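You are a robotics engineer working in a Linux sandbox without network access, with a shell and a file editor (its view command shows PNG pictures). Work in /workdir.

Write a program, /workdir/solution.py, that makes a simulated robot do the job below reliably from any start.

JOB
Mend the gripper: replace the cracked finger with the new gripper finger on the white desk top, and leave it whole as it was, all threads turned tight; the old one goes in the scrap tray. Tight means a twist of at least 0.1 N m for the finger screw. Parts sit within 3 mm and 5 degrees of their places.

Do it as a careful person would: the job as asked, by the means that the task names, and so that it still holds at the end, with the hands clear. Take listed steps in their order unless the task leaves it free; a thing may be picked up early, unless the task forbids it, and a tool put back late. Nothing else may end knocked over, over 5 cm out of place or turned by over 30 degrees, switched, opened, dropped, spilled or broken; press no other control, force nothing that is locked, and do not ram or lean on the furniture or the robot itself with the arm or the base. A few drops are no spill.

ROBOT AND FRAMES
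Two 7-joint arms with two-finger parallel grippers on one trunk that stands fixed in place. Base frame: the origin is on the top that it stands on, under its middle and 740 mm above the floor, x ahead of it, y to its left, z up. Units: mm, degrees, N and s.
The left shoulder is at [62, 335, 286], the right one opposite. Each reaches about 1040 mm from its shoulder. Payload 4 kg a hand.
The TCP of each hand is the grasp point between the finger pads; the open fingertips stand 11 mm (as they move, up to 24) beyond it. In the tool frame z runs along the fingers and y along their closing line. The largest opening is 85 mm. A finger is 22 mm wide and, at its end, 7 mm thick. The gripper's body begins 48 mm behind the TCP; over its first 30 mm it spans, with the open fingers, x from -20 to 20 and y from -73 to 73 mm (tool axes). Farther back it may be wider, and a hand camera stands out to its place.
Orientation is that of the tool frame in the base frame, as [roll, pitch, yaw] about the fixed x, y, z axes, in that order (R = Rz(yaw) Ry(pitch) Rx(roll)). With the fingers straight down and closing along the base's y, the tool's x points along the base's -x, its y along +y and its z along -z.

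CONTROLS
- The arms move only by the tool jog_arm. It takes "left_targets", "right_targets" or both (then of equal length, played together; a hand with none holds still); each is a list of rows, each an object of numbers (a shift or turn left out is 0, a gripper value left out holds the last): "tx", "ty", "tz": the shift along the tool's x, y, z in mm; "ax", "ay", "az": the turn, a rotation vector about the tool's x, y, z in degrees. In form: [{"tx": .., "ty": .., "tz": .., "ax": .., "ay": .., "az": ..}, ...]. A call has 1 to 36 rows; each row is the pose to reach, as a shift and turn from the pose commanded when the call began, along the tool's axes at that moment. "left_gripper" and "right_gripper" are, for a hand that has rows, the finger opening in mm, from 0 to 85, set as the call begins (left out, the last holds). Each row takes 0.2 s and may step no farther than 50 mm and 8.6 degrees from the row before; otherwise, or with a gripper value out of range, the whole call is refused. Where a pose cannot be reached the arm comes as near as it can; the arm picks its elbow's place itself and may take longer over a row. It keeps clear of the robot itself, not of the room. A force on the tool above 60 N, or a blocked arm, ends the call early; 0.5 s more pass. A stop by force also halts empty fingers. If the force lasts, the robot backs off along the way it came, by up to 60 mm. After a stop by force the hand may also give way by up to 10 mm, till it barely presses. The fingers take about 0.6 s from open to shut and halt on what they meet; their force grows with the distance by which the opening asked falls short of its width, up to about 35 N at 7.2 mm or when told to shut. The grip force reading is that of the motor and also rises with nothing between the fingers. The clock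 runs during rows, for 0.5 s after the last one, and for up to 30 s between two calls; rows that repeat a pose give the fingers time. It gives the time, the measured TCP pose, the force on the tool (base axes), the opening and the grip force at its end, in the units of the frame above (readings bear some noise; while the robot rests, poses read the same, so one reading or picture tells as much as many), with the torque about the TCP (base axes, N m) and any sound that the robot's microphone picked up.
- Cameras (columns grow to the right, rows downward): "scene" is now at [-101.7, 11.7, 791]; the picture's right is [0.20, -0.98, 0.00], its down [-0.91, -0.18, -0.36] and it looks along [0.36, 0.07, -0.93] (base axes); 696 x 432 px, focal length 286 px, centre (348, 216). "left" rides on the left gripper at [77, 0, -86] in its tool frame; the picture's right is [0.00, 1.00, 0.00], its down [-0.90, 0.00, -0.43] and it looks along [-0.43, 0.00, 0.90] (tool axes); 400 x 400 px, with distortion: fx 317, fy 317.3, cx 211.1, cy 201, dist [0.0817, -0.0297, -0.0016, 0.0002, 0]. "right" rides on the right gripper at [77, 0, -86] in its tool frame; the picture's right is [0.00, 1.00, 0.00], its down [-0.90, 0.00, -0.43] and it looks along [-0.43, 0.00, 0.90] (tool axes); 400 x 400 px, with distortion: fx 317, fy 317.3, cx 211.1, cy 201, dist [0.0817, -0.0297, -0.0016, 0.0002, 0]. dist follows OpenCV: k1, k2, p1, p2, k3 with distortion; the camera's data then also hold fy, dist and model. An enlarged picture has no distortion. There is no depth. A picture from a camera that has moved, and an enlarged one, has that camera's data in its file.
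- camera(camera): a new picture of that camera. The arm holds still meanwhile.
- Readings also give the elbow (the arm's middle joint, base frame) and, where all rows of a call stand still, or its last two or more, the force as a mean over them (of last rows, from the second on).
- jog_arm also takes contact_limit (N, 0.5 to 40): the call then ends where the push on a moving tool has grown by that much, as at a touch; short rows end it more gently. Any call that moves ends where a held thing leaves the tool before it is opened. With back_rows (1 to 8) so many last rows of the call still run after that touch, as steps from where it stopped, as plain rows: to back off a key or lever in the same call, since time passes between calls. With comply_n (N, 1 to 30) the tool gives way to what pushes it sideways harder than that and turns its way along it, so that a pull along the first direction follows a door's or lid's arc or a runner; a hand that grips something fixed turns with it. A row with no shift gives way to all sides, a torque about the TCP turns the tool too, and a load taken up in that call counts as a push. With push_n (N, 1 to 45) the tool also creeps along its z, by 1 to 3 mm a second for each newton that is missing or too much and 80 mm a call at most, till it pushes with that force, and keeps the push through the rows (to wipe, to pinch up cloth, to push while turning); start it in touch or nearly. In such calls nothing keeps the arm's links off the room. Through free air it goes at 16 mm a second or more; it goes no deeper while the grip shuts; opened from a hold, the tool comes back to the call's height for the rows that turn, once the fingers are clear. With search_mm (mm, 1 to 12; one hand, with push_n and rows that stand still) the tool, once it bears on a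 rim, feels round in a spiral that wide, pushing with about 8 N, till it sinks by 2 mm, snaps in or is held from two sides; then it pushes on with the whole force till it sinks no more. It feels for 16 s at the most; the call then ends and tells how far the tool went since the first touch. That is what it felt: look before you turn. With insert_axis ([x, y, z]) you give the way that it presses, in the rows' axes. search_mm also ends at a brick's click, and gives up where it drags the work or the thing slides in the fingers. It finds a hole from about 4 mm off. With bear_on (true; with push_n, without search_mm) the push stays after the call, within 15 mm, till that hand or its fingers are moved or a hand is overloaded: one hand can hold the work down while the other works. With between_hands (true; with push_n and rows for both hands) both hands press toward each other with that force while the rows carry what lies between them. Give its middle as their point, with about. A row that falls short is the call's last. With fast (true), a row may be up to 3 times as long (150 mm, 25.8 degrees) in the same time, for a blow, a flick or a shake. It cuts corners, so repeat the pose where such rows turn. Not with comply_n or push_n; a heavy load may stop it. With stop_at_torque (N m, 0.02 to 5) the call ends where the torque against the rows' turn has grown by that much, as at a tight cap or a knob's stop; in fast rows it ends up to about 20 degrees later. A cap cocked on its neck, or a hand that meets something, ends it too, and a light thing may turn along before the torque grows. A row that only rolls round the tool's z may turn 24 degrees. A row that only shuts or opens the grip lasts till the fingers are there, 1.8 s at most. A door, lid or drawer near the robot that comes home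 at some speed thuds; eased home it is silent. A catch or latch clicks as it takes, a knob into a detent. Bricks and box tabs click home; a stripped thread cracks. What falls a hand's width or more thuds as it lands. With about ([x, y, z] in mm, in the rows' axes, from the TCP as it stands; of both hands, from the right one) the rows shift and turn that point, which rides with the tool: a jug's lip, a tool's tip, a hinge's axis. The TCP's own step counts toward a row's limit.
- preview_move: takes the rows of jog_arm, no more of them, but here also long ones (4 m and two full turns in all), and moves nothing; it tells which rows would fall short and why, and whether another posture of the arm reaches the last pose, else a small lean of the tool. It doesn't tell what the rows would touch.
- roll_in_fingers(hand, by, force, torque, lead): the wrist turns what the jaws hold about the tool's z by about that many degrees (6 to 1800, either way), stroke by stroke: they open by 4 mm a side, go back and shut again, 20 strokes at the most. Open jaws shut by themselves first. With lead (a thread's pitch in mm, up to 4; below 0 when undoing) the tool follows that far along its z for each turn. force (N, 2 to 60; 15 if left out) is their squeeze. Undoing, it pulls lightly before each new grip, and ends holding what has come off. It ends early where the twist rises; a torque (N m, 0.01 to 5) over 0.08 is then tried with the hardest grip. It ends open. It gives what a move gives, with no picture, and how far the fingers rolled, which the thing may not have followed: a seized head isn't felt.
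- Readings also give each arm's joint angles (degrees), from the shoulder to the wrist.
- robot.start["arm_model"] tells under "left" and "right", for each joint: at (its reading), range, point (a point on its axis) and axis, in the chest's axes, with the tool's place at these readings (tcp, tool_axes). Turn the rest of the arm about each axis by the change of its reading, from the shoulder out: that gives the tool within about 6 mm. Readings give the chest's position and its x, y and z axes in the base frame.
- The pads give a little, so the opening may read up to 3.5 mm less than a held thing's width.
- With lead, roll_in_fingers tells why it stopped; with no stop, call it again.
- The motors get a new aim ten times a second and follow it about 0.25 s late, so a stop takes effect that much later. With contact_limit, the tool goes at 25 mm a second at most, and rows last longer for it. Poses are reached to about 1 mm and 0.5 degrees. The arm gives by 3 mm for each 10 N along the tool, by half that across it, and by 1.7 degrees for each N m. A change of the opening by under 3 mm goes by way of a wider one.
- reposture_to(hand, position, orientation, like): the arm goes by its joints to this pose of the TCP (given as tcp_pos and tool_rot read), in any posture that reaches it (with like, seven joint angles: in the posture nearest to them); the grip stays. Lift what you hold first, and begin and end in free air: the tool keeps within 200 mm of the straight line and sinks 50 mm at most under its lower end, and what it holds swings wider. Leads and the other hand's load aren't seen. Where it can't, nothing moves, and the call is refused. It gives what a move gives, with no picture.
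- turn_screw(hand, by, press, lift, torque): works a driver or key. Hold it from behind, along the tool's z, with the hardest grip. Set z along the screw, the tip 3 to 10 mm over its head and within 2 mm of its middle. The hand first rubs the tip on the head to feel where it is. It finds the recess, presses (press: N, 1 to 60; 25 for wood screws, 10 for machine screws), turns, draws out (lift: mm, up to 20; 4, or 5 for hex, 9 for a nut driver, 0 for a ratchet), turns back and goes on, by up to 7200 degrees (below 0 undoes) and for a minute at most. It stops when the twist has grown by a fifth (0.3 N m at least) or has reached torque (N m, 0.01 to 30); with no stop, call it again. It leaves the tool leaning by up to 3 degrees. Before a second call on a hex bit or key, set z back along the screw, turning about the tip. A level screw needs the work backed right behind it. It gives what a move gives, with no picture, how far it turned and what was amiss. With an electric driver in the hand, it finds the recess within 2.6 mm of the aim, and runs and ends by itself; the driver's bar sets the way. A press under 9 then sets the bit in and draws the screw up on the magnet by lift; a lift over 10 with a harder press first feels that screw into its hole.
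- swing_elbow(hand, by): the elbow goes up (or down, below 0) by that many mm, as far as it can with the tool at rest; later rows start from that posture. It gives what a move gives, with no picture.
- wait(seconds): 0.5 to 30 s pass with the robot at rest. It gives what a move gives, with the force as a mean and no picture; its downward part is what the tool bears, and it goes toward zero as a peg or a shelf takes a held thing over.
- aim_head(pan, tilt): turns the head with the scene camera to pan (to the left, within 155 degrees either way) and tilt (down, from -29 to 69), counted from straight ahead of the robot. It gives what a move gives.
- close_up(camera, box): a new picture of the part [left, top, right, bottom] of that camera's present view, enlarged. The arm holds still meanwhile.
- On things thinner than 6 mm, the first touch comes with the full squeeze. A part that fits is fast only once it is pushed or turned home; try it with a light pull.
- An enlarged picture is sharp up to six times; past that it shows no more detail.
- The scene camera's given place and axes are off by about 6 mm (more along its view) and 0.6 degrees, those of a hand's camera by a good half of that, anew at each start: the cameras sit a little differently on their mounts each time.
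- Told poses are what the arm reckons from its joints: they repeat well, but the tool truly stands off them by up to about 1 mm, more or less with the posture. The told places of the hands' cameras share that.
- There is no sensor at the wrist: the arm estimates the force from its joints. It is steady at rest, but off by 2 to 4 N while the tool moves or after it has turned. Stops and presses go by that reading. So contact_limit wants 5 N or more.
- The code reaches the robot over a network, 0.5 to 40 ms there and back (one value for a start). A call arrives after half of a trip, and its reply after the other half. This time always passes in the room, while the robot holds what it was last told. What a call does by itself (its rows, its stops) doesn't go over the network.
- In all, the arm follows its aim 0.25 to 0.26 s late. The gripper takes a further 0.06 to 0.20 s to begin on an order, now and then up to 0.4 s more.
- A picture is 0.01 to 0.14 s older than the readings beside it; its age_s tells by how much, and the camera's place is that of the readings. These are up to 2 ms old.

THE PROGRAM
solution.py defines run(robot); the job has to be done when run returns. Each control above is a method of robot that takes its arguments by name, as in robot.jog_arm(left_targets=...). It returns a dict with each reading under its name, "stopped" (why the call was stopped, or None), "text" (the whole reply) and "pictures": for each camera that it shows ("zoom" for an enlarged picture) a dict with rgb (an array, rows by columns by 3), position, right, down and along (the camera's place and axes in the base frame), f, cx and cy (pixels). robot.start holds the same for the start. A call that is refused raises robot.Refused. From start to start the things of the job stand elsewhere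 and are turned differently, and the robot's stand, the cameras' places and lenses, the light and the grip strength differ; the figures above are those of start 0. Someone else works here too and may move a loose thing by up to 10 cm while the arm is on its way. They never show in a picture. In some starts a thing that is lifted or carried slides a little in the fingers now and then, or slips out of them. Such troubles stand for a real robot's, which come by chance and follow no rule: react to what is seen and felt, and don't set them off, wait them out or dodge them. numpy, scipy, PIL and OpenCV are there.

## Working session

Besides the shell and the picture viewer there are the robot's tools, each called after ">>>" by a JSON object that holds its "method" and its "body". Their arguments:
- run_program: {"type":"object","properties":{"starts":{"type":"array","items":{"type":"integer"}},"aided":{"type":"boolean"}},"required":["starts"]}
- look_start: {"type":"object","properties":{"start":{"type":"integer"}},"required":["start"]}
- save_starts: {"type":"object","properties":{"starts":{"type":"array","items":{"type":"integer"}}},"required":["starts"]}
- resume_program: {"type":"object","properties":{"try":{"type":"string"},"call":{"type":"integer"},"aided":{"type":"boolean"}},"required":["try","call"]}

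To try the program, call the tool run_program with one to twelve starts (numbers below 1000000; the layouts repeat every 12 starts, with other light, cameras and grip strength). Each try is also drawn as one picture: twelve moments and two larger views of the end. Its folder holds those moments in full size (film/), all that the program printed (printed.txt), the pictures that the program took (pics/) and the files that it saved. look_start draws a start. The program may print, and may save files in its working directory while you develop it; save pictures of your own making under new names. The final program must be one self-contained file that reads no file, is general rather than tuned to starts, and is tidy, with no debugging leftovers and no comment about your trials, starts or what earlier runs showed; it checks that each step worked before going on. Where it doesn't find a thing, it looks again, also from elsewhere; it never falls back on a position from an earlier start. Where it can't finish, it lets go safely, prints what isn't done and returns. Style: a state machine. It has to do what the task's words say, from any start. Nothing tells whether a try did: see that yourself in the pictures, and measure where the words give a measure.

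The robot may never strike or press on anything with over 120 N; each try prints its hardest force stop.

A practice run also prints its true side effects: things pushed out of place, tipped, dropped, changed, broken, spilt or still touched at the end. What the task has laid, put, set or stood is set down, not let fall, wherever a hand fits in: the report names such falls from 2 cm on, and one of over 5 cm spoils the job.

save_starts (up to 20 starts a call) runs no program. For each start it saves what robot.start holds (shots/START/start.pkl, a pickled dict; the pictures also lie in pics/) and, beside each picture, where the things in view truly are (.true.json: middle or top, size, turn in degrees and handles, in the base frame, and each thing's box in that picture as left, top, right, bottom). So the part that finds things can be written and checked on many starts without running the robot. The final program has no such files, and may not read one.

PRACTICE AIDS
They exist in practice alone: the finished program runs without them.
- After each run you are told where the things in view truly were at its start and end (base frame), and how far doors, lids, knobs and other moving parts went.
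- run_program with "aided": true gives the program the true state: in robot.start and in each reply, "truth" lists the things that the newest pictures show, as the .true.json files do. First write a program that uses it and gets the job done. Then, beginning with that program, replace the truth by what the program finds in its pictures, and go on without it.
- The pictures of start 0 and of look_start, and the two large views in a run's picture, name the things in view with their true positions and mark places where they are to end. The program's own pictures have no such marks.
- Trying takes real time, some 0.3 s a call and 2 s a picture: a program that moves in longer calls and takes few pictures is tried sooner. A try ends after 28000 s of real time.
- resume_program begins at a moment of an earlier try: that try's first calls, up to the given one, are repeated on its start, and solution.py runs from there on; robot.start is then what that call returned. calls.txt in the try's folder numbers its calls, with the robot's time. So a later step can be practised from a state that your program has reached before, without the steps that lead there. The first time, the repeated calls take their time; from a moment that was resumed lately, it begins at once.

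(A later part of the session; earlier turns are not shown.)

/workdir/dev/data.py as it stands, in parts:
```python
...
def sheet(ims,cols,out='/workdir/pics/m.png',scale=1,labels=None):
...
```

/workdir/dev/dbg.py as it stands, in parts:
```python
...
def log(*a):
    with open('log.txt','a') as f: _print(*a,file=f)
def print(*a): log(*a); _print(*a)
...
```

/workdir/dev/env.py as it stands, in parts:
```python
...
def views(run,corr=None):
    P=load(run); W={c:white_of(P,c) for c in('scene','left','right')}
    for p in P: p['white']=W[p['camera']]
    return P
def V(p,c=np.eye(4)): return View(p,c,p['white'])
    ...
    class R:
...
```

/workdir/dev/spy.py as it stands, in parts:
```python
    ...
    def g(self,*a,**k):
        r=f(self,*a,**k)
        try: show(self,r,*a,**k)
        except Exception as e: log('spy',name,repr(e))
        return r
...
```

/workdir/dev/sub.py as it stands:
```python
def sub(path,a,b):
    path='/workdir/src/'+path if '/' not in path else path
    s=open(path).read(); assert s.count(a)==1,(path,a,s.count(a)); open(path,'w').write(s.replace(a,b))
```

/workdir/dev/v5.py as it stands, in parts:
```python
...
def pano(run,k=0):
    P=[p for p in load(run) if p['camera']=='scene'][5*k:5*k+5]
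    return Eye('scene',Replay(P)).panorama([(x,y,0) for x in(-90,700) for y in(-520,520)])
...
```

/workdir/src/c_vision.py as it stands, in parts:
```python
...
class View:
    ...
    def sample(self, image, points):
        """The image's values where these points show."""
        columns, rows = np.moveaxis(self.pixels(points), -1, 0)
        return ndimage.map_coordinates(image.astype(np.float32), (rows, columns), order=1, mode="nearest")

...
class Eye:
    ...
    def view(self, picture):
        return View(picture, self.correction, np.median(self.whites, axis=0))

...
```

```bash
cd /workdir && cat dev/env.py dev/mkdev.sh dev/snap.py dev/spy.py dev/dbg.py dev/rec.py dev/p1.py dev/p3.py dev/c1.py; ls runs | tail -5; du -sh runs; df -h . | tail -1; nproc
```

```text
import sys; sys.path.insert(0,'/workdir/dev')
import glob as _g
for _f in sorted(_g.glob('/workdir/src/*.py')): exec(compile(open(_f).read(),_f,'exec'))
from data import *
np.set_printoptions(precision=2,suppress=True,linewidth=190)
def tool(p,h=None):
    h=h or p['camera']; r=p['readings']; return frame(r[h+'_tcp_pos'],Rotation.from_euler('xyz',r[h+'_tool_rot'],degrees=True).as_matrix())
def white_of(P,cam):
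    W=[]
    for p in P:
        if p['camera']==cam and p['f']<400:
            rgb=p['rgb'].reshape(-1,3).astype(np.float32)+4; b=rgb[rgb[:,1]>=np.percentile(rgb[:,1],70)]; W.append(np.median(b/b[:,1:2],axis=0))
    return np.median(W,axis=0) if W else np.float32([1.05,1,0.9])
def views(run,corr=None):
    P=load(run); W={c:white_of(P,c) for c in('scene','left','right')}
    for p in P: p['white']=W[p['camera']]
    return P
def V(p,c=np.eye(4)): return View(p,c,p['white'])
def snapshot(path):
    import io
    class R:
        start=pickle.load(open('/workdir/shots/1/start.pkl','rb'))
    class U(pickle.Unpickler):
        def persistent_load(s,k): return R if k=='robot' else globals()[k]
    return U(open(_g.glob('/workdir/runs/'+path)[0],'rb')).load()
#!/bin/bash
# usage: mkdev.sh [snapshot.pkl|-] [extra files]
cd /workdir; S=$1; shift
echo "" > /tmp/res.py
if [ -n "$S" ] && [ "$S" != "-" ]; then python3 -c "
import base64,zlib;print('RESUME=%r'%base64.b64encode(zlib.compress(open('$S','rb').read())).decode())" > /tmp/res.py; fi
dev/mk.sh dev/dbg.py dev/rec.py dev/snap.py dev/spy.py /tmp/res.py "$@"

# ---- snapshots for resume_program (development only)
import pickle,io,base64,zlib,traceback,time as _time
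class _P(pickle.Pickler):
    def persistent_id(s,o):
        if o is s.robot: return 'robot'
        if isinstance(o,type) and globals().get(o.__name__) is o and o.__module__==Hand.__module__: return o.__name__
class _U(pickle.Unpickler):
    def persistent_load(s,k): return s.robot if k=='robot' else globals()[k]
def _snap(job):
    L=job.bench.link; L.readings.pop('pictures',None); f=io.BytesIO(); p=_P(f); p.robot=L.robot; p.dump(job)
    open('snap_%04d_%s.pkl'%(getattr(L,'n',0),job.state),'wb').write(f.getvalue())
def _wrap(name):
    f=getattr(Job,name)
    def g(self):
        L=self.bench.link
        if self.state==name:
            print('== %s call %d t %.0f cpu %.0f'%(name,getattr(L,'n',0),L.readings['time_s'],_time.process_time())); L.tag=name; _snap(self)
            if name in STOP_AT: return 'done'
        return f(self)
    setattr(Job,name,g)
STOP_AT=(); RESUME=None; PATCH=None
for _n,_f in list(vars(Job).items()):
    if callable(_f) and getattr(_f,'__code__',None) and _f.__code__.co_argcount==1 and _n not in('run','decide','finished','steps','next_step') and not _n.startswith('_'): _wrap(_n)
def run(robot):
    if RESUME:
        u=_U(io.BytesIO(zlib.decompress(base64.b64decode(RESUME)))); u.robot=robot; job=u.load(); job.bench.link.readings.update(robot.start); upgrade(job)
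    else: job=Job(robot)
    if PATCH: PATCH(job)
    try: job.run()
    except Exception: print(traceback.format_exc()[-900:])
    print('end call',job.bench.link.n,'t',job.bench.link.readings['time_s'])
def upgrade(job):
    b=job.bench
    if not hasattr(b,'misses'):
        b.misses=[]; b.room.middle=apply(b.places['seat'],BOXES['seat'][0][0])
        for h in b.hands:
            side=np.sign(h.arm.shoulder[1])
            h.parkings+=[level((*h.arm.shoulder[:2],430),side*o)@downward((r,0,0),0) for o,r in((30,190),(60,190))]
_up0=upgrade
def upgrade(job):
    _up0(job); b=job.bench
    if not hasattr(job,'stages'):
        job.stages=set(); job.checked=set(); b.room.ground=[]; job.driver.entries=[]
        for h in b.hands: h.shunned=[]
        if job.driver.home is not None: b.room.ground+=[(job.driver.home@frame(m),hf) for m,hf in BOXES['screwdriver']]
        for t in list(b.room.things):
            if all(hf[2]==0 for _,hf in b.room.things[t]): b.lifted(t)

# ---- logs of inner results (development only)
def _spy(cls,name,show):
    f=getattr(cls,name)
    def g(self,*a,**k):
        r=f(self,*a,**k)
        try: show(self,r,*a,**k)
        except Exception as e: log('spy',name,repr(e))
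        return r
    setattr(cls,name,g)
def _pp(p): return '%s yaw %.1f tilt %.0f'%(p[:3,3].round(1),heading(p[:3,0]),np.degrees(np.arccos(np.clip(p[2,2],-1,1))))
_spy(Bench,'candidates',lambda s,r,thing,view: log('CAND',thing,[(round(float(a),2),_pp(b)) for a,b in r[:3]]))
_spy(Bench,'calibrate',lambda s,r,h: print('CAL',h.name,_pp(s.seats[h]) if h in s.seats else None,np.r_[difference(np.eye(4),s.eyes[h].correction)]))
_spy(Screwdriver,'measure',lambda s,r: print('TIP',s.tip,'azimuth',s.azimuth))
_spy(Screwdriver,'aim_at',lambda s,r,i: print('AIM',i,apply(inverse(s.bench.seats[s.hand]),s.place)-HOLES[i]))
_spy(Screwdriver,'stroke',lambda s,r,i,*a,**k: log('STROKE h %.2f'%s.heights[i],'stop',r,'swing %.0f'%wrap(heading(s.hand.pose[:3,0])-s.azimuth),'torque',s.hand.reading('wrist_torque'),'tip',s.tip,'place',apply(inverse(s.bench.seats[s.hand]),s.place)-HOLES[i],'room %.0f'%s.hand.elbow_room(s.hand.joints)))
_spy(Screwdriver,'set_in',lambda s,r,*a: log('IN',s.tip_offset(s.hand.pose),'aim',s.tip_offset(s.hand.aim)))
_spy(Screwdriver,'meeting',lambda s,r,*a: log('MEET',r[0].cost,r[1].cost,r[0].poses[1][:3,3],r[1].poses[1][:3,2]))
_spy(Hand,'press',lambda s,r,*a: log('PRESS short %.2f'%r))

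# ---- development only
np.set_printoptions(precision=2,suppress=True,linewidth=190)
_call=Link.call
_print=print
def log(*a):
    with open('log.txt','a') as f: _print(*a,file=f)
def print(*a): log(*a); _print(*a)
def _logged(self,control,**k):
    self.n=getattr(self,'n',0)+1
    try: o=_call(self,control,**k)
    except Trouble as t:
        self.n-=1; print('   REFUSED',control,t); raise
    h=k.get('hand') or ('left' if 'left_targets' in k else 'right' if 'right_targets' in k else None)
    if control=='preview_move': log(self.n,control,o['text'][:300]); return o
    if h and h+'_tcp_pos' in o:
        extra=[l for l in o['text'].split('\n') if not any(l.startswith(p) for p in('left_','right_','time_s','chest','head pan','truth','left joints','right joints','stopped in'))]
        log(' ',self.n,control[:5],'t',o['time_s'],h[0],o[h+'_tcp_pos'],o[h+'_tool_rot'],'F',o[h+'_wrist_force'],'op',o[h+'_opening'],o[h+'_grasp_force'],'q',[round(x) for x in o[h+'_joint angles']],('like '+str([round(x) for x in k['like']])) if 'like' in k else '','STOP '+o['stopped'][:110] if o['stopped'] else '',extra or '')
    else: log(' ',self.n,control,k.get('camera',''),'t',o.get('time_s'))
    return o
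Link.call=_logged
def truth(link,name): return [t for t in link.readings.get('truth',[]) if name in t['name']]

# ---- recording of pictures with the truth (development only)
import pickle
_rec=[]
_call2=Link.call
def _recorded(self,control,**k):
    o=_call2(self,control,**k)
    if control in('close_up','camera'):
        key='zoom' if control=='close_up' else k['camera']; p=dict(o['pictures'][key])
        p['png']=cv2.imencode('.png',p.pop('rgb')[...,::-1])[1].tobytes()
        p.update(tag=getattr(self,'tag',''),camera=k['camera'],control=control,truth=o.get('truth'),n=getattr(self,'n',0),
                 readings={a:b for a,b in self.readings.items() if a.startswith(('left_','right_','time'))})
        with open('rec.pkl','ab') as f: pickle.dump(p,f)
    return o
Link.call=_recorded
exec(open('/workdir/dev/env.py').read())
import time
class Fake:
    start=pickle.load(open('/workdir/shots/1/start.pkl','rb'))
def bench_for(k):
    J=Job(Fake); b=J.bench; C,N,Dr,H,T=LAYOUTS[k]
    b.note('seat',level((*C[:2],74),C[2])); b.note('new finger',level((*N[:2],0),N[2])); b.note('tray',level((*T[:2],0),T[2]))
    b.note('screwdriver',level((*Dr[:2],13),Dr[2])@shift(-12)@turn(y=3)@shift(-90))
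    for h in b.hands:
        b.seats[h]=b.places['seat']; b.link.readings[h.name+'_joint angles']=h.plan([h.home])[1][0]
    return J,b
if __name__=='__main__':
  for k in range(12):
    J,b=bench_for(k); d=J.driver; t=time.time()
    W={h.name:min(d.work_options(h),key=lambda o:o.cost) for h in b.hands}; P={h.name:min(d.desk_options(h,b.places['screwdriver']),key=lambda o:o.cost) for h in b.hands}
    A=min(b.hands,key=lambda h:P[h.name].cost+W[h.other.name].cost)
    print(k,'work',{n:(round(o.cost,1),round(o.detail)) for n,o in W.items()},'pick',{n:round(o.cost,1) for n,o in P.items()},A.name,difference(downward((0,0,0),0),P[A.name].detail)[1].round(),round(time.time()-t,1),end=' ')
    try:
        t=time.time(); n,r=d.meeting(A,P[A.name].detail); print('meet',round(n.cost,1),round(r.cost,1),n.poses[1][:3,3].round(),r.poses[1][:3,2],round(time.time()-t,1))
    except Trouble as e: print(e)
exec(open('/workdir/dev/p2.py').read().split("if __name__=='__main__':\n  for k in (3")[0])
exec(open('/workdir/dev/v5.py').read().split("import sys")[1].split("if __name__")[0])
def L(g): return 'az%d lean %d'%(0 if g[1,1]<0 else 180,round(np.degrees(np.arctan2(-g[0,2],-g[2,2]))))
if __name__=='__main__':
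  for k in range(12):
    J,b=bench_for(k); t=time.time()
    if k in(2,3): del b.seats[b.hands[1]]
    d=J.driver; W={}
    d.pick_up=lambda f: W.update({h.other:f(h,None)+least(d.desk_options(h,b.places['screwdriver'])) for h in b.hands})
    J.pick_driver()
    w=min(W,key=W.get); w.held='screwdriver'; b.lifted('screwdriver')
    places=J.tray_places(b.places['tray']); options=[]
    for hand,(penalty,grasp) in itertools.product(b.seats,finger_grasps()):
        here=J.at_seat(hand,grasp,FINGER_OPEN); there,pl=min(((from_above(hand,place@grasp,FINGER_OPEN,['old finger'],cost).cost,place) for cost,place in places),key=lambda x:x[0])
        options.append(here._replace(cost=here.cost+there+penalty+hand.busy,detail=(grasp,pl)))
    o=min(options,key=lambda o:o.cost)
    n=min(J.new_finger_ways(b.places['new finger']),key=lambda o:o.cost,default=None)
    b.note('old finger',o.detail[1])
    S=[min(J.transfers(o.detail[1],pinches(i),SCREW_OPEN,['old finger']),key=lambda o:o.cost) for i in (0,1)]
    f=lambda o,g=None:'%s %.1f %s'%(o.hand.name[0],o.cost,L(o.detail if g is None else g)) if o else None
    print(k,'worker',w.name[0],{h.name[0]:round(float(c),1) for h,c in W.items()},'| old',f(o,o.detail[0]),'yaw %d'%heading(o.detail[1][:3,0]),'| new',f(n),'| screws',f(S[0]),f(S[1]),round(time.time()-t,1))
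    if k in(4,7):
        b.bare=find_bare(pano({7:'038_start43',4:'043_start52'}[k])); t=time.time()
        o=min(J.stopovers('new finger',b.places['new finger'],J.new_finger_ways),key=lambda o:o.cost); print('   stop',f(o,o.detail[0]),o.detail[1][:3,3],heading(o.detail[1][:3,0]),time.time()-t)
import re,glob,sys,numpy as np
from collections import OrderedDict
for f in sorted(glob.glob('/workdir/runs/'+sys.argv[1]+'/log.txt')):
    last={}; st=None; D=OrderedDict(); T=OrderedDict(); t0=0
    for l in open(f):
        if l.startswith('=='): st=l.split()[1]
        m=re.match(r'\s+(\d+) (\w+) t ([\d.]+) (\w) \[(.*?)\] .* op ([\d.]+) ([\d.]+)',l)
        if m:
            p=np.array(eval(m[5])); h=m[4]; held=float(m[7])>15 and float(m[6])>3
            if h in last and last[h][1]:
                d=np.linalg.norm(p-last[h][0]); k=st[:9]+('' if float(last[h][2])<26 or 'driver' in st or 'screws' in st else '*')
                if d>12: D[k]=D.get(k,0)+d
            last[h]=(p,held,m[6])
    print(f.split('/')[-2],round(sum(D.values())),' '.join(f'{k}:{v:.0f}' for k,v in D.items()))
046_start53
046_start59
046_start63
046_start64
046_start68
1.7G	runs
/dev/vda        252G  3.1G   79G   4% /
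2
```

```bash
cd /workdir && cat dev/data.py dev/v5.py dev/p2.py dev/mk.sh dev/sub.py
```

```text
import pickle,glob,cv2,numpy as np
LAYOUTS=[((110,69,90),(174,-121,86),(191,181,179),(248,50,54),(44,-176,39)),
((190,-69,-90),(44,112,-66),(209,-229,-33),(91,-64,-70),(213,232,-92)),
((190,-269,-90),(116,-109,-176),(189,-438,-2),(82,-191,-54),(246,14,-85)),
((190,-269,-90),(309,-158,-145),(110,-446,-23),(76,-143,-81),(211,25,62)),
((190,-169,-90),(113,12,-32),(261,-330,-7),(13,-127,-108),(238,148,-106)),
((190,-69,-90),(79,186,-1),(239,-158,26),(69,-147,-59),(242,201,-80)),
((190,-169,-90),(126,57,-124),(226,-271,-25),(19,-166,-121),(253,94,113)),
((140,-119,-90),(83,78,-1),(91,-221,4),(12,-115,-110),(208,186,-101)),
((410,169,90),(530,-202,33),(408,358,-173),(564,54,64),(370,-132,91)),
((190,-69,-90),(98,194,15),(210,-186,-13),(91,98,-104),(243,173,-105)),
((110,69,90),(193,-88,64),(233,220,-148),(266,-21,93),(41,-184,-178)),
((110,69,90),(222,-95,-131),(226,225,161),(244,67,103),(53,-170,95))]   # cracked, new, driver, holder, tray
def load(run):
    out=[]
    with open(f'/workdir/runs/{run}/rec.pkl','rb') as f:
        while True:
            try: p=pickle.load(f)
            except EOFError: break
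            p['rgb']=np.ascontiguousarray(cv2.imdecode(np.frombuffer(p.pop('png'),np.uint8),1)[...,::-1]); p['run']=run; p['layout']=int(run.split('start')[1])%12; out.append(p)
    return out
def runs(pat='03[56]_*'): return sorted((r.split('/')[-2] for r in glob.glob(f'/workdir/runs/{pat}/rec.pkl')),key=lambda r:(int(r.split('start')[1])%12,r))
def sheet(ims,cols,out='/workdir/pics/m.png',scale=1,labels=None):
    ims=[np.ascontiguousarray(i) if i.ndim==3 else np.dstack([i]*3) for i in ims]
    if scale!=1: ims=[cv2.resize(i,None,fx=scale,fy=scale,interpolation=cv2.INTER_AREA if scale<1 else cv2.INTER_CUBIC) for i in ims]
    h=max(i.shape[0] for i in ims); w=max(i.shape[1] for i in ims); W=np.zeros((h*((len(ims)+cols-1)//cols),w*cols,3),np.uint8)
    for k,i in enumerate(ims):
        i=i.copy()
        if labels: cv2.putText(i,str(labels[k]),(2,12),0,.4,(0,255,255))
        W[k//cols*h:k//cols*h+i.shape[0],k%cols*w:k%cols*w+i.shape[1]]=i
    cv2.imwrite(out,W[...,::-1])
exec(open('/workdir/dev/env.py').read())
import sys
class Replay:
    def __init__(s,P): s.P=iter(P); s.robot=s; s.start=pickle.load(open('/workdir/shots/1/start.pkl','rb'))
    def call(s,c,**k): return {'pictures':{'zoom':next(s.P)}}
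def pano(run,k=0):
    P=[p for p in load(run) if p['camera']=='scene'][5*k:5*k+5]
    return Eye('scene',Replay(P)).panorama([(x,y,0) for x in(-90,700) for y in(-520,520)])
if __name__=='__main__':
  ims=[]
  for r in sys.argv[1:]:
    v=pano(r); im=np.uint8(np.clip(v.rgb*190,0,255)); B=find_bare(v)
    for u in v.pixels(B): cv2.circle(im,tuple(map(int,u)),4,(0,0,255),-1)
    ims.append(im)
  sheet(ims,2,scale=0.62,labels=sys.argv[1:])
exec(open('/workdir/dev/p1.py').read().split("if __name__")[0])
import sys
def why(h,b,poses,opening,load=NOTHING,ignore=()):
    joints=h.arm.postures(np.array(poses)); st=h.arm.strain(joints).max(0)+np.repeat(SWIVELS**2*2,2)
    cost,j=h.plan(poses,opening=opening,load=load,near=ignore)
    if not np.isfinite(cost): j=joints[:,np.argmin(st)]
    tb=h.tool_balls(opening,load); c,r=h.arm.balls(j,tb)
    out=[]
    normals,offsets=b.room.free_ground()
    H=c[...,2]; outside=(c[...,:2]@normals.T-offsets).max(-1)
    G={'funnel':np.maximum(H-LOW_ROOM,0.9*(95+0.45*H-outside)),'desk':H+25,'sides':np.minimum(c[...,1]-b.room.sides[0],b.room.sides[1]-c[...,1])}
    for n,boxes in list(b.room.things.items())+[('mastb',MAST_BOXES)]:
        if n in ignore: continue
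        for i,(pose,half) in enumerate(boxes): G[n+str(i)]=norm(np.maximum(np.abs(apply(inverse(pose),c))-half,0))
    for n,balls in (('mast',MAST_BALLS),('ocol',h.other.arm.column),('oup',h.other.arm.upright),('own',h.arm.column)):
        G[n]=(norm(c[...,None,:]-balls[:,:3])-balls[:,3]).min(-1)
    G['own'][...,:8]=999
    L=sorted(((g-r).min(),n,np.unravel_index((g-r).argmin(),g.shape)) for n,g in G.items())[:3]
    return 'cost %.1f strain %.1f'%(cost,h.arm.strain(j).max()),[(np.round(float(g)),n,tuple(map(int,i))) for g,n,i in L],j[-1].round()
if __name__=='__main__':
  for k in (3,5,6,7,9,2):
    J,b=bench_for(k); d=J.driver
    for h in b.hands:
        os=sorted(d.desk_options(h,b.places['screwdriver']),key=lambda o:o.cost)
        for o in os[:1]+[next(d.desk_options(h,b.places['screwdriver']))]:
            print(k,h.name,difference(downward((0,0,0),0),o.detail)[1].round(),round(o.cost,1),*why(h,b,o.poses,46,ignore=['screwdriver']))
#!/bin/bash
# usage: mk.sh extra files... ; builds solution.py from all of src + given files
cd /workdir; cat src/*.py "$@" > solution.py; python3 -m py_compile solution.py
def sub(path,a,b):
    path='/workdir/src/'+path if '/' not in path else path
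    s=open(path).read(); assert s.count(a)==1,(path,a,s.count(a)); open(path,'w').write(s.replace(a,b))
```

```bash
cd /workdir && cat > dev/v7.py <<'EOF'
exec(open('/workdir/dev/v5.py').read().split("if __name__")[0])
def bare_mask(view):
    cell = 4
    grid = np.stack(np.meshgrid(np.arange(-100, 700, cell), np.arange(-500, 500, cell), [0], indexing="ij"), -1)[:, :, 0]
    light, redness, yellowness = (view.sample(image, grid) for image in (view.light, view.redness, view.yellowness))
    edges = ndimage.morphological_gradient(np.log(light), size=3)
    pixels = view.pixels(grid)
    bare = ((light > 0.5) & (edges < 0.13) & (np.abs(redness) < 0.1) & (np.abs(yellowness) < 0.13)
            & (pixels > 0).all(-1) & (pixels < view.light.shape[::-1]).all(-1))
    return grid,bare
ims=[];L=[]
for r in sys.argv[1:]:
    v=pano(r); im=np.uint8(np.clip(v.rgb*190,0,255)); g,b=bare_mask(v)
    room=4*ndimage.distance_transform_edt(np.pad(b,1))[1:-1,1:-1]
    for u in v.pixels(g[::3,::3][room[::3,::3]>14]): cv2.circle(im,tuple(map(int,u)),2,(0,0,255),-1)
    ims.append(im); L.append(r+' L%d'%(int(r.split('start')[1])%12))
sheet(ims,2,scale=0.6,labels=L)
EOF
python3 dev/v7.py 046_start48 046_start49 046_start50 046_start63 046_start68 046_start59
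```

```text
(no output)
```

View /workdir/pics/m.png

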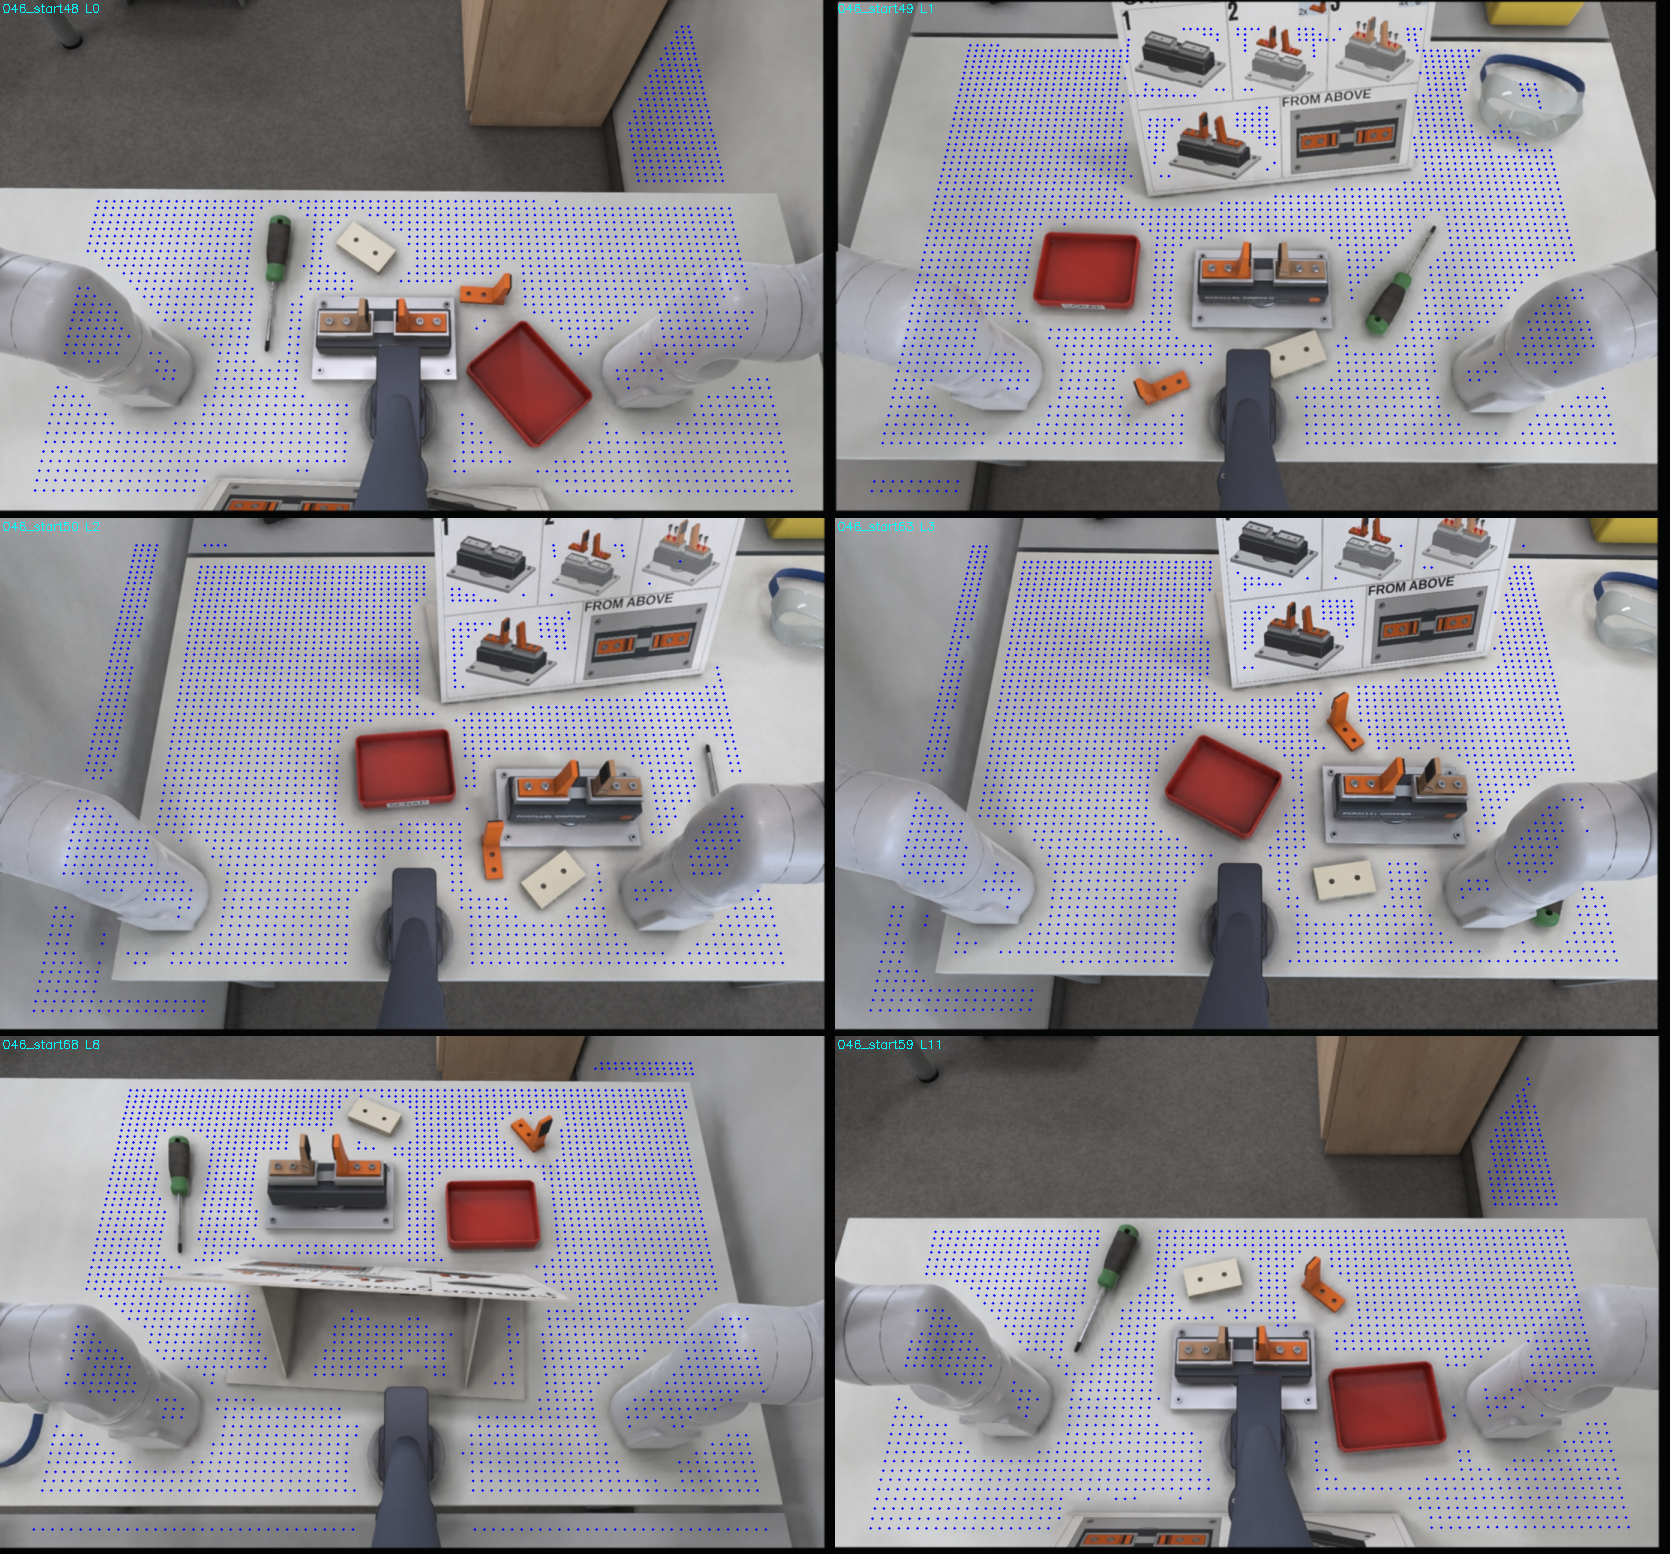

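```bash
cd /workdir && cat > /tmp/a.py <<'EOF'
exec(open('/workdir/dev/env.py').read())
for r,n0 in (('046_start49',300),('046_start53',520),('046_start59',245)):
    P=views(r); print(r,len(P))
    for i,p in enumerate(P):
        if n0<=p['n']<n0+45: print('  ',i,p['n'],p['camera'],p['tag'],round(p['f']),np.round(p['position']),[t['name'] for t in p['truth'] if 'screw' in t['name'] or 'finger' in t['name']][:8] if i%6==0 else '')
p=P[0]; print(p['truth'][:3])
EOF
python3 /tmp/a.py
```

```text
046_start49 60
   40 300 left align_new_finger 1430 [265. -66. 272.] 
   41 304 right take_screw 326 [299. 180. 254.] 
   42 306 right take_screw 1340 [285. 188. 202.] ['gripper finger', 'gripper finger', 'finger screw', 'finger screw', 'cracked finger', 'cross screwdriver', 'screw holder']
   43 318 right take_screw 326 [298. 182. 254.] 
   44 320 right take_screw 1352 [286. 187. 203.] 
   45 323 right take_screw 326 [297. 181. 254.] 
   46 325 right take_screw 1338 [285. 188. 202.] 
   47 328 right take_screw 326 [298. 180. 254.] 
   48 330 right take_screw 1352 [286. 187. 203.] ['gripper finger', 'gripper finger', 'finger screw', 'cracked finger', 'cross screwdriver', 'screw holder']
   49 334 left retrieve_driver 326 [385. 325. 237.] 
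   50 336 left retrieve_driver 326 [358. 330. 166.] 
046_start53 250
   50 529 scene find_lost 263 [-102.   -0.  794.] 
   51 530 scene find_lost 962 [-102.   -0.  794.] 
   52 531 scene find_lost 962 [-102.   -0.  794.] 
   53 532 scene find_lost 962 [-102.   -0.  794.] 
   54 533 scene find_lost 962 [-102.   -0.  794.] ['gripper finger', 'gripper finger', 'finger screw', 'finger screw', 'cracked finger']
   55 534 left find_lost 326 [453. 281. 516.] 
   56 535 right find_lost 326 [ 454. -281.  516.] 
   57 537 right find_lost 326 [ 222. -203.  446.] 
   58 539 right find_lost 326 [220. -90. 446.] 
   59 541 right find_lost 326 [259. -22. 446.] 
   60 543 right find_lost 326 [ 177. -220.  447.] ['gripper finger', 'gripper finger', 'finger screw', 'finger screw', 'cracked finger', 'cross screwdriver', 'screw holder']
   61 545 right find_lost 326 [ 397. -219.  446.] 
   62 547 right find_lost 326 [177.   0. 446.] 
   63 550 right find_lost 326 [ 177. -439.  447.] 
   64 553 left find_lost 326 [397.  -2. 446.] 
   65 556 right find_lost 326 [ 375. -494.  446.] 
   66 558 right find_lost 326 [ 595. -274.  446.] ['gripper finger', 'gripper finger', 'finger screw', 'cracked finger']
   67 561 left find_lost 326 [176. 219. 446.] 
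   68 564 right find_lost 326 [617.   1. 446.] 
046_start59 93
   36 246 left take_new_finger 759 [313.  15. 206.] ['gripper finger', 'gripper finger', 'cracked finger', 'screw holder', 'cross screwdriver']
   37 253 scene find_lost 314 [-102.   -0.  794.] 
   38 254 scene find_lost 969 [-102.   -0.  794.] 
   39 255 scene find_lost 969 [-102.   -0.  794.] 
   40 256 scene find_lost 969 [-102.   -0.  794.] 
   41 257 scene find_lost 969 [-102.   -0.  794.] 
   42 260 left take_new_finger 326 [388. 131. 129.] ['gripper finger', 'gripper finger', 'finger screw', 'finger screw', 'finger screw', 'cracked finger', 'screw holder', 'cross screwdriver']
   43 264 right take_new_finger 326 [334.  62. 263.] 
   44 266 right take_new_finger 652 [328.  50. 204.] 
   45 278 right align_new_finger 1414 [112. 156. 272.] 
   46 280 scene find_lost 314 [-102.   -0.  794.] 
   47 281 scene find_lost 969 [-102.   -0.  794.] 
   48 282 scene find_lost 969 [-102.   -0.  794.] ['gripper finger', 'gripper finger', 'cracked finger']
   49 283 scene find_lost 969 [-102.   -0.  794.] 
   50 284 scene find_lost 969 [-102.   -0.  794.] 
   51 286 right align_new_finger 1412 [187.  66. 272.] 
   52 288 scene find_lost 314 [-102.   -0.  794.] 
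   53 289 scene find_lost 969 [-102.   -0.  794.] 
[{'name': 'gripper finger', 'centre': [222.0, -95.0, 35.0], 'size': [64.0, 24.0, 70.0], 'yaw': -131.0, 'tilt': 0, 'foot_top_z': [0.0, 70.0]}, {'name': 'gripper finger', 'centre': [110.0, -29.0, 109.0], 'size': [64.0, 24.0, 70.0], 'yaw': -90.0, 'tilt': 0, 'foot_top_z': [74.0, 144.0]}, {'name': 'cracked finger', 'centre': [110.0, 69.0, 109.0], 'size': [64.0, 24.0, 70.0], 'yaw': 90.0, 'tilt': 0, 'foot_top_z': [74.0, 144.0]}]
```

```bash
cd /workdir && cat > /tmp/a.py <<'EOF'
exec(open('/workdir/dev/env.py').read())
P=views('046_start53'); Q=views('046_start59'); R=views('046_start49')
ims=[P[i]['rgb'] for i in (57,58,60,61,62,64)]+[Q[i]['rgb'] for i in (35,36,42,43,44)]
print([i.shape for i in ims])
for p in R[38:]:
    print(p['n'],p['camera'],[ (t['centre'],t['yaw'],t['tilt']) for t in p['truth'] if t['name']=='finger screw' and t['centre'][2]<10])
sheet([cv2.resize(i,(400,400)) for i in ims],4)
EOF
python3 /tmp/a.py
```

```text
[(400, 400, 3), (400, 400, 3), (400, 400, 3), (400, 400, 3), (400, 400, 3), (400, 400, 3), (400, 400, 3), (400, 400, 3), (400, 400, 3), (400, 400, 3), (400, 400, 3)]
284 right []
286 right []
300 left []
304 right []
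306 right []
318 right []
320 right []
323 right []
325 right []
328 right []
330 right []
334 left []
336 left []
348 left [([144.0, -224.0, 4.0], 67.0, 77)]
354 right []
356 right []
359 right []
361 right []
364 right []
366 right []
369 right []
371 right []
```

View /workdir/pics/m.png

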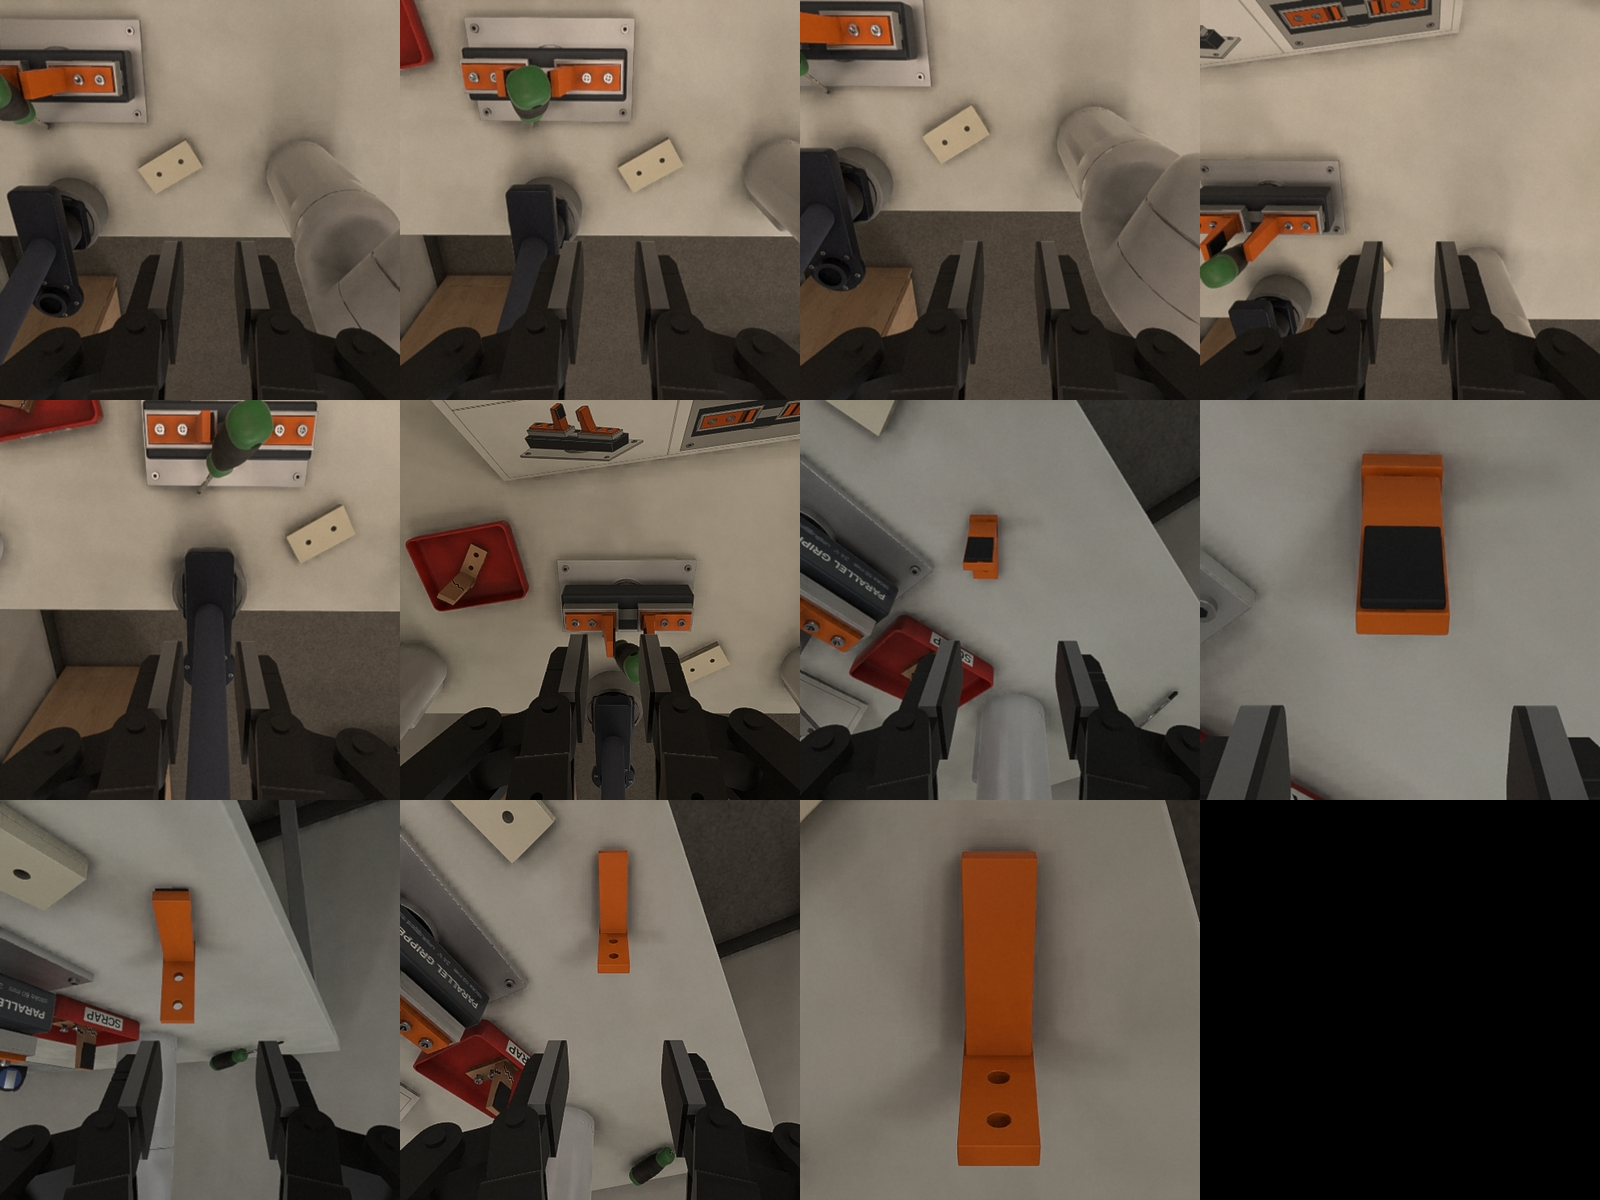

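```bash
cd /workdir && cat > /tmp/a.py <<'EOF'
exec(open('/workdir/dev/env.py').read())
R=views('046_start49')
p=[p for p in R if p['n']==348][0]; v=V(p); u=v.pixels((144,-224,4.)); print(u,p['position'])
u=np.int32(u)
ims=[p['rgb'],cv2.resize(p['rgb'][max(u[1]-25,0):u[1]+25,max(u[0]-25,0):u[0]+25],(400,400),interpolation=cv2.INTER_CUBIC),R[42]['rgb'],R[44]['rgb']]
sheet(ims,4)
EOF
python3 /tmp/a.py; ls runs/046_start49 | grep -v snap; ls runs/046_start49/snap*
```

```text
[239.67 183.26] [ 335.2 -244.1  238.8]
calls.txt
film
film.png
log.txt
pics
printed.txt
rec.pkl
solution.py
runs/046_start49/snap_0000_rise.pkl
runs/046_start49/snap_0005_survey.pkl
runs/046_start49/snap_0013_calibrate.pkl
runs/046_start49/snap_0040_pick_driver.pkl
runs/046_start49/snap_0050_pass_driver.pkl
runs/046_start49/snap_0059_undo_screws.pkl
runs/046_start49/snap_0105_recover.pkl
runs/046_start49/snap_0106_undo_screws.pkl
runs/046_start49/snap_0252_take_old_finger.pkl
runs/046_start49/snap_0253_recover.pkl
runs/046_start49/snap_0254_find_lost.pkl
runs/046_start49/snap_0260_take_old_finger.pkl
runs/046_start49/snap_0270_scrap_old_finger.pkl
runs/046_start49/snap_0279_take_new_finger.pkl
runs/046_start49/snap_0290_fit_new_finger.pkl
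runs/046_start49/snap_0297_align_new_finger.pkl
runs/046_start49/snap_0300_take_screw.pkl
runs/046_start49/snap_0312_set_screw.pkl
runs/046_start49/snap_0314_recover.pkl
runs/046_start49/snap_0315_take_screw.pkl
runs/046_start49/snap_0320_recover.pkl
runs/046_start49/snap_0320_take_screw.pkl
runs/046_start49/snap_0325_recover.pkl
runs/046_start49/snap_0325_take_screw.pkl
runs/046_start49/snap_0330_recover.pkl
runs/046_start49/snap_0330_retrieve_driver.pkl
runs/046_start49/snap_0340_lay_driver.pkl
runs/046_start49/snap_0348_take_screw.pkl
runs/046_start49/snap_0356_recover.pkl
runs/046_start49/snap_0356_take_screw.pkl
runs/046_start49/snap_0361_recover.pkl
runs/046_start49/snap_0361_take_screw.pkl
runs/046_start49/snap_0366_recover.pkl
runs/046_start49/snap_0366_take_screw.pkl
runs/046_start49/snap_0371_give_up.pkl
runs/046_start49/snap_0371_recover.pkl
```

View /workdir/pics/m.png

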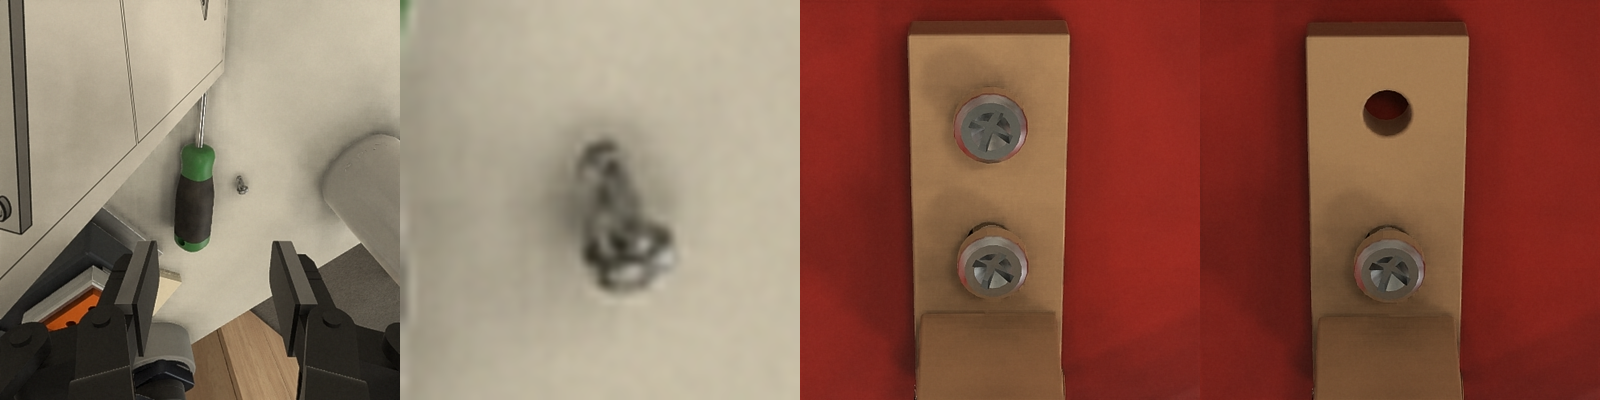

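```bash
cd /workdir && cp -r src /tmp/src_046 && cp -r src dev/src_046 && cat > /tmp/e.py <<'EOF'
exec(open('/workdir/dev/sub.py').read())
B='b_motion.py'
import re
s=open('/workdir/src/a_geometry.py').read()
b=open('/workdir/src/b_motion.py').read()
print(s[-300:]); print(b[:200])
EOF
python3 /tmp/e.py; cat dev/v6.py
```

```text
 balls):
    return np.c_[apply(pose, balls[:, :3]), balls[:, 3]]


def gap_to_boxes(points, boxes):
    """How far each point stands from the nearest of the (pose, half sizes)."""
    return np.min([norm(np.maximum(np.abs(apply(inverse(pose), points)) - half, 0)) for pose, half in boxes], axis=0)



# ---------------------------------------------------------------- the arms and the room

UPPER_ARM, FOREARM, WRIST_TO_TCP = 421.0, 314.4, 310.0
JOINT_SIGNS = {"left": (-1, 1, 1, 1, 1, 1, 1), "right"
exec(open('/workdir/dev/env.py').read())
import sys,time
rs=sum((runs(p) for p in sys.argv[1:]),[])
for r in rs:
    for p in views(r):
        if p['camera']=='scene' or not p['truth'] or p['control']!='close_up': continue
        v=V(p)
        for t in p['truth']:
            if 'finger' not in t['name'] or 'screw' in t['name'] or t['foot_top_z'][0]>80 or t['tilt']>2: continue
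            h=t['foot_top_z'][0]; pose=level((*t['centre'][:2],h),t['yaw'])
            px=v.pixels(apply(pose,np.vstack(FINGER)))
            if px.min()<0 or px.max()>400 or px[:,1].max()>250 and p['f']<400: continue
            t0=time.time(); F=find_fingers(v,'tan' if 'crack' in t['name'] else 'orange',h,FINGER_RESTS if h<10 else FINGER_RESTS[:1])
            F=[f for f in F if norm(f[1][:2,3]-pose[:2,3])<60]
            cam=apply(inverse(pose),v.pose[:3,3])
            if F:
                s,q=max(F,key=lambda f:f[0]); o,a=difference(pose,q)
                print(r,p['n'],t['name'][:5],h,'f%.0f'%p['f'],'cam',cam.round(),'score %.2f'%s,o.round(1),a.round(),len(F),'%.1fs'%(time.time()-t0))
            else: print(r,p['n'],t['name'][:5],h,'cam',cam.round(),'NONE')
```

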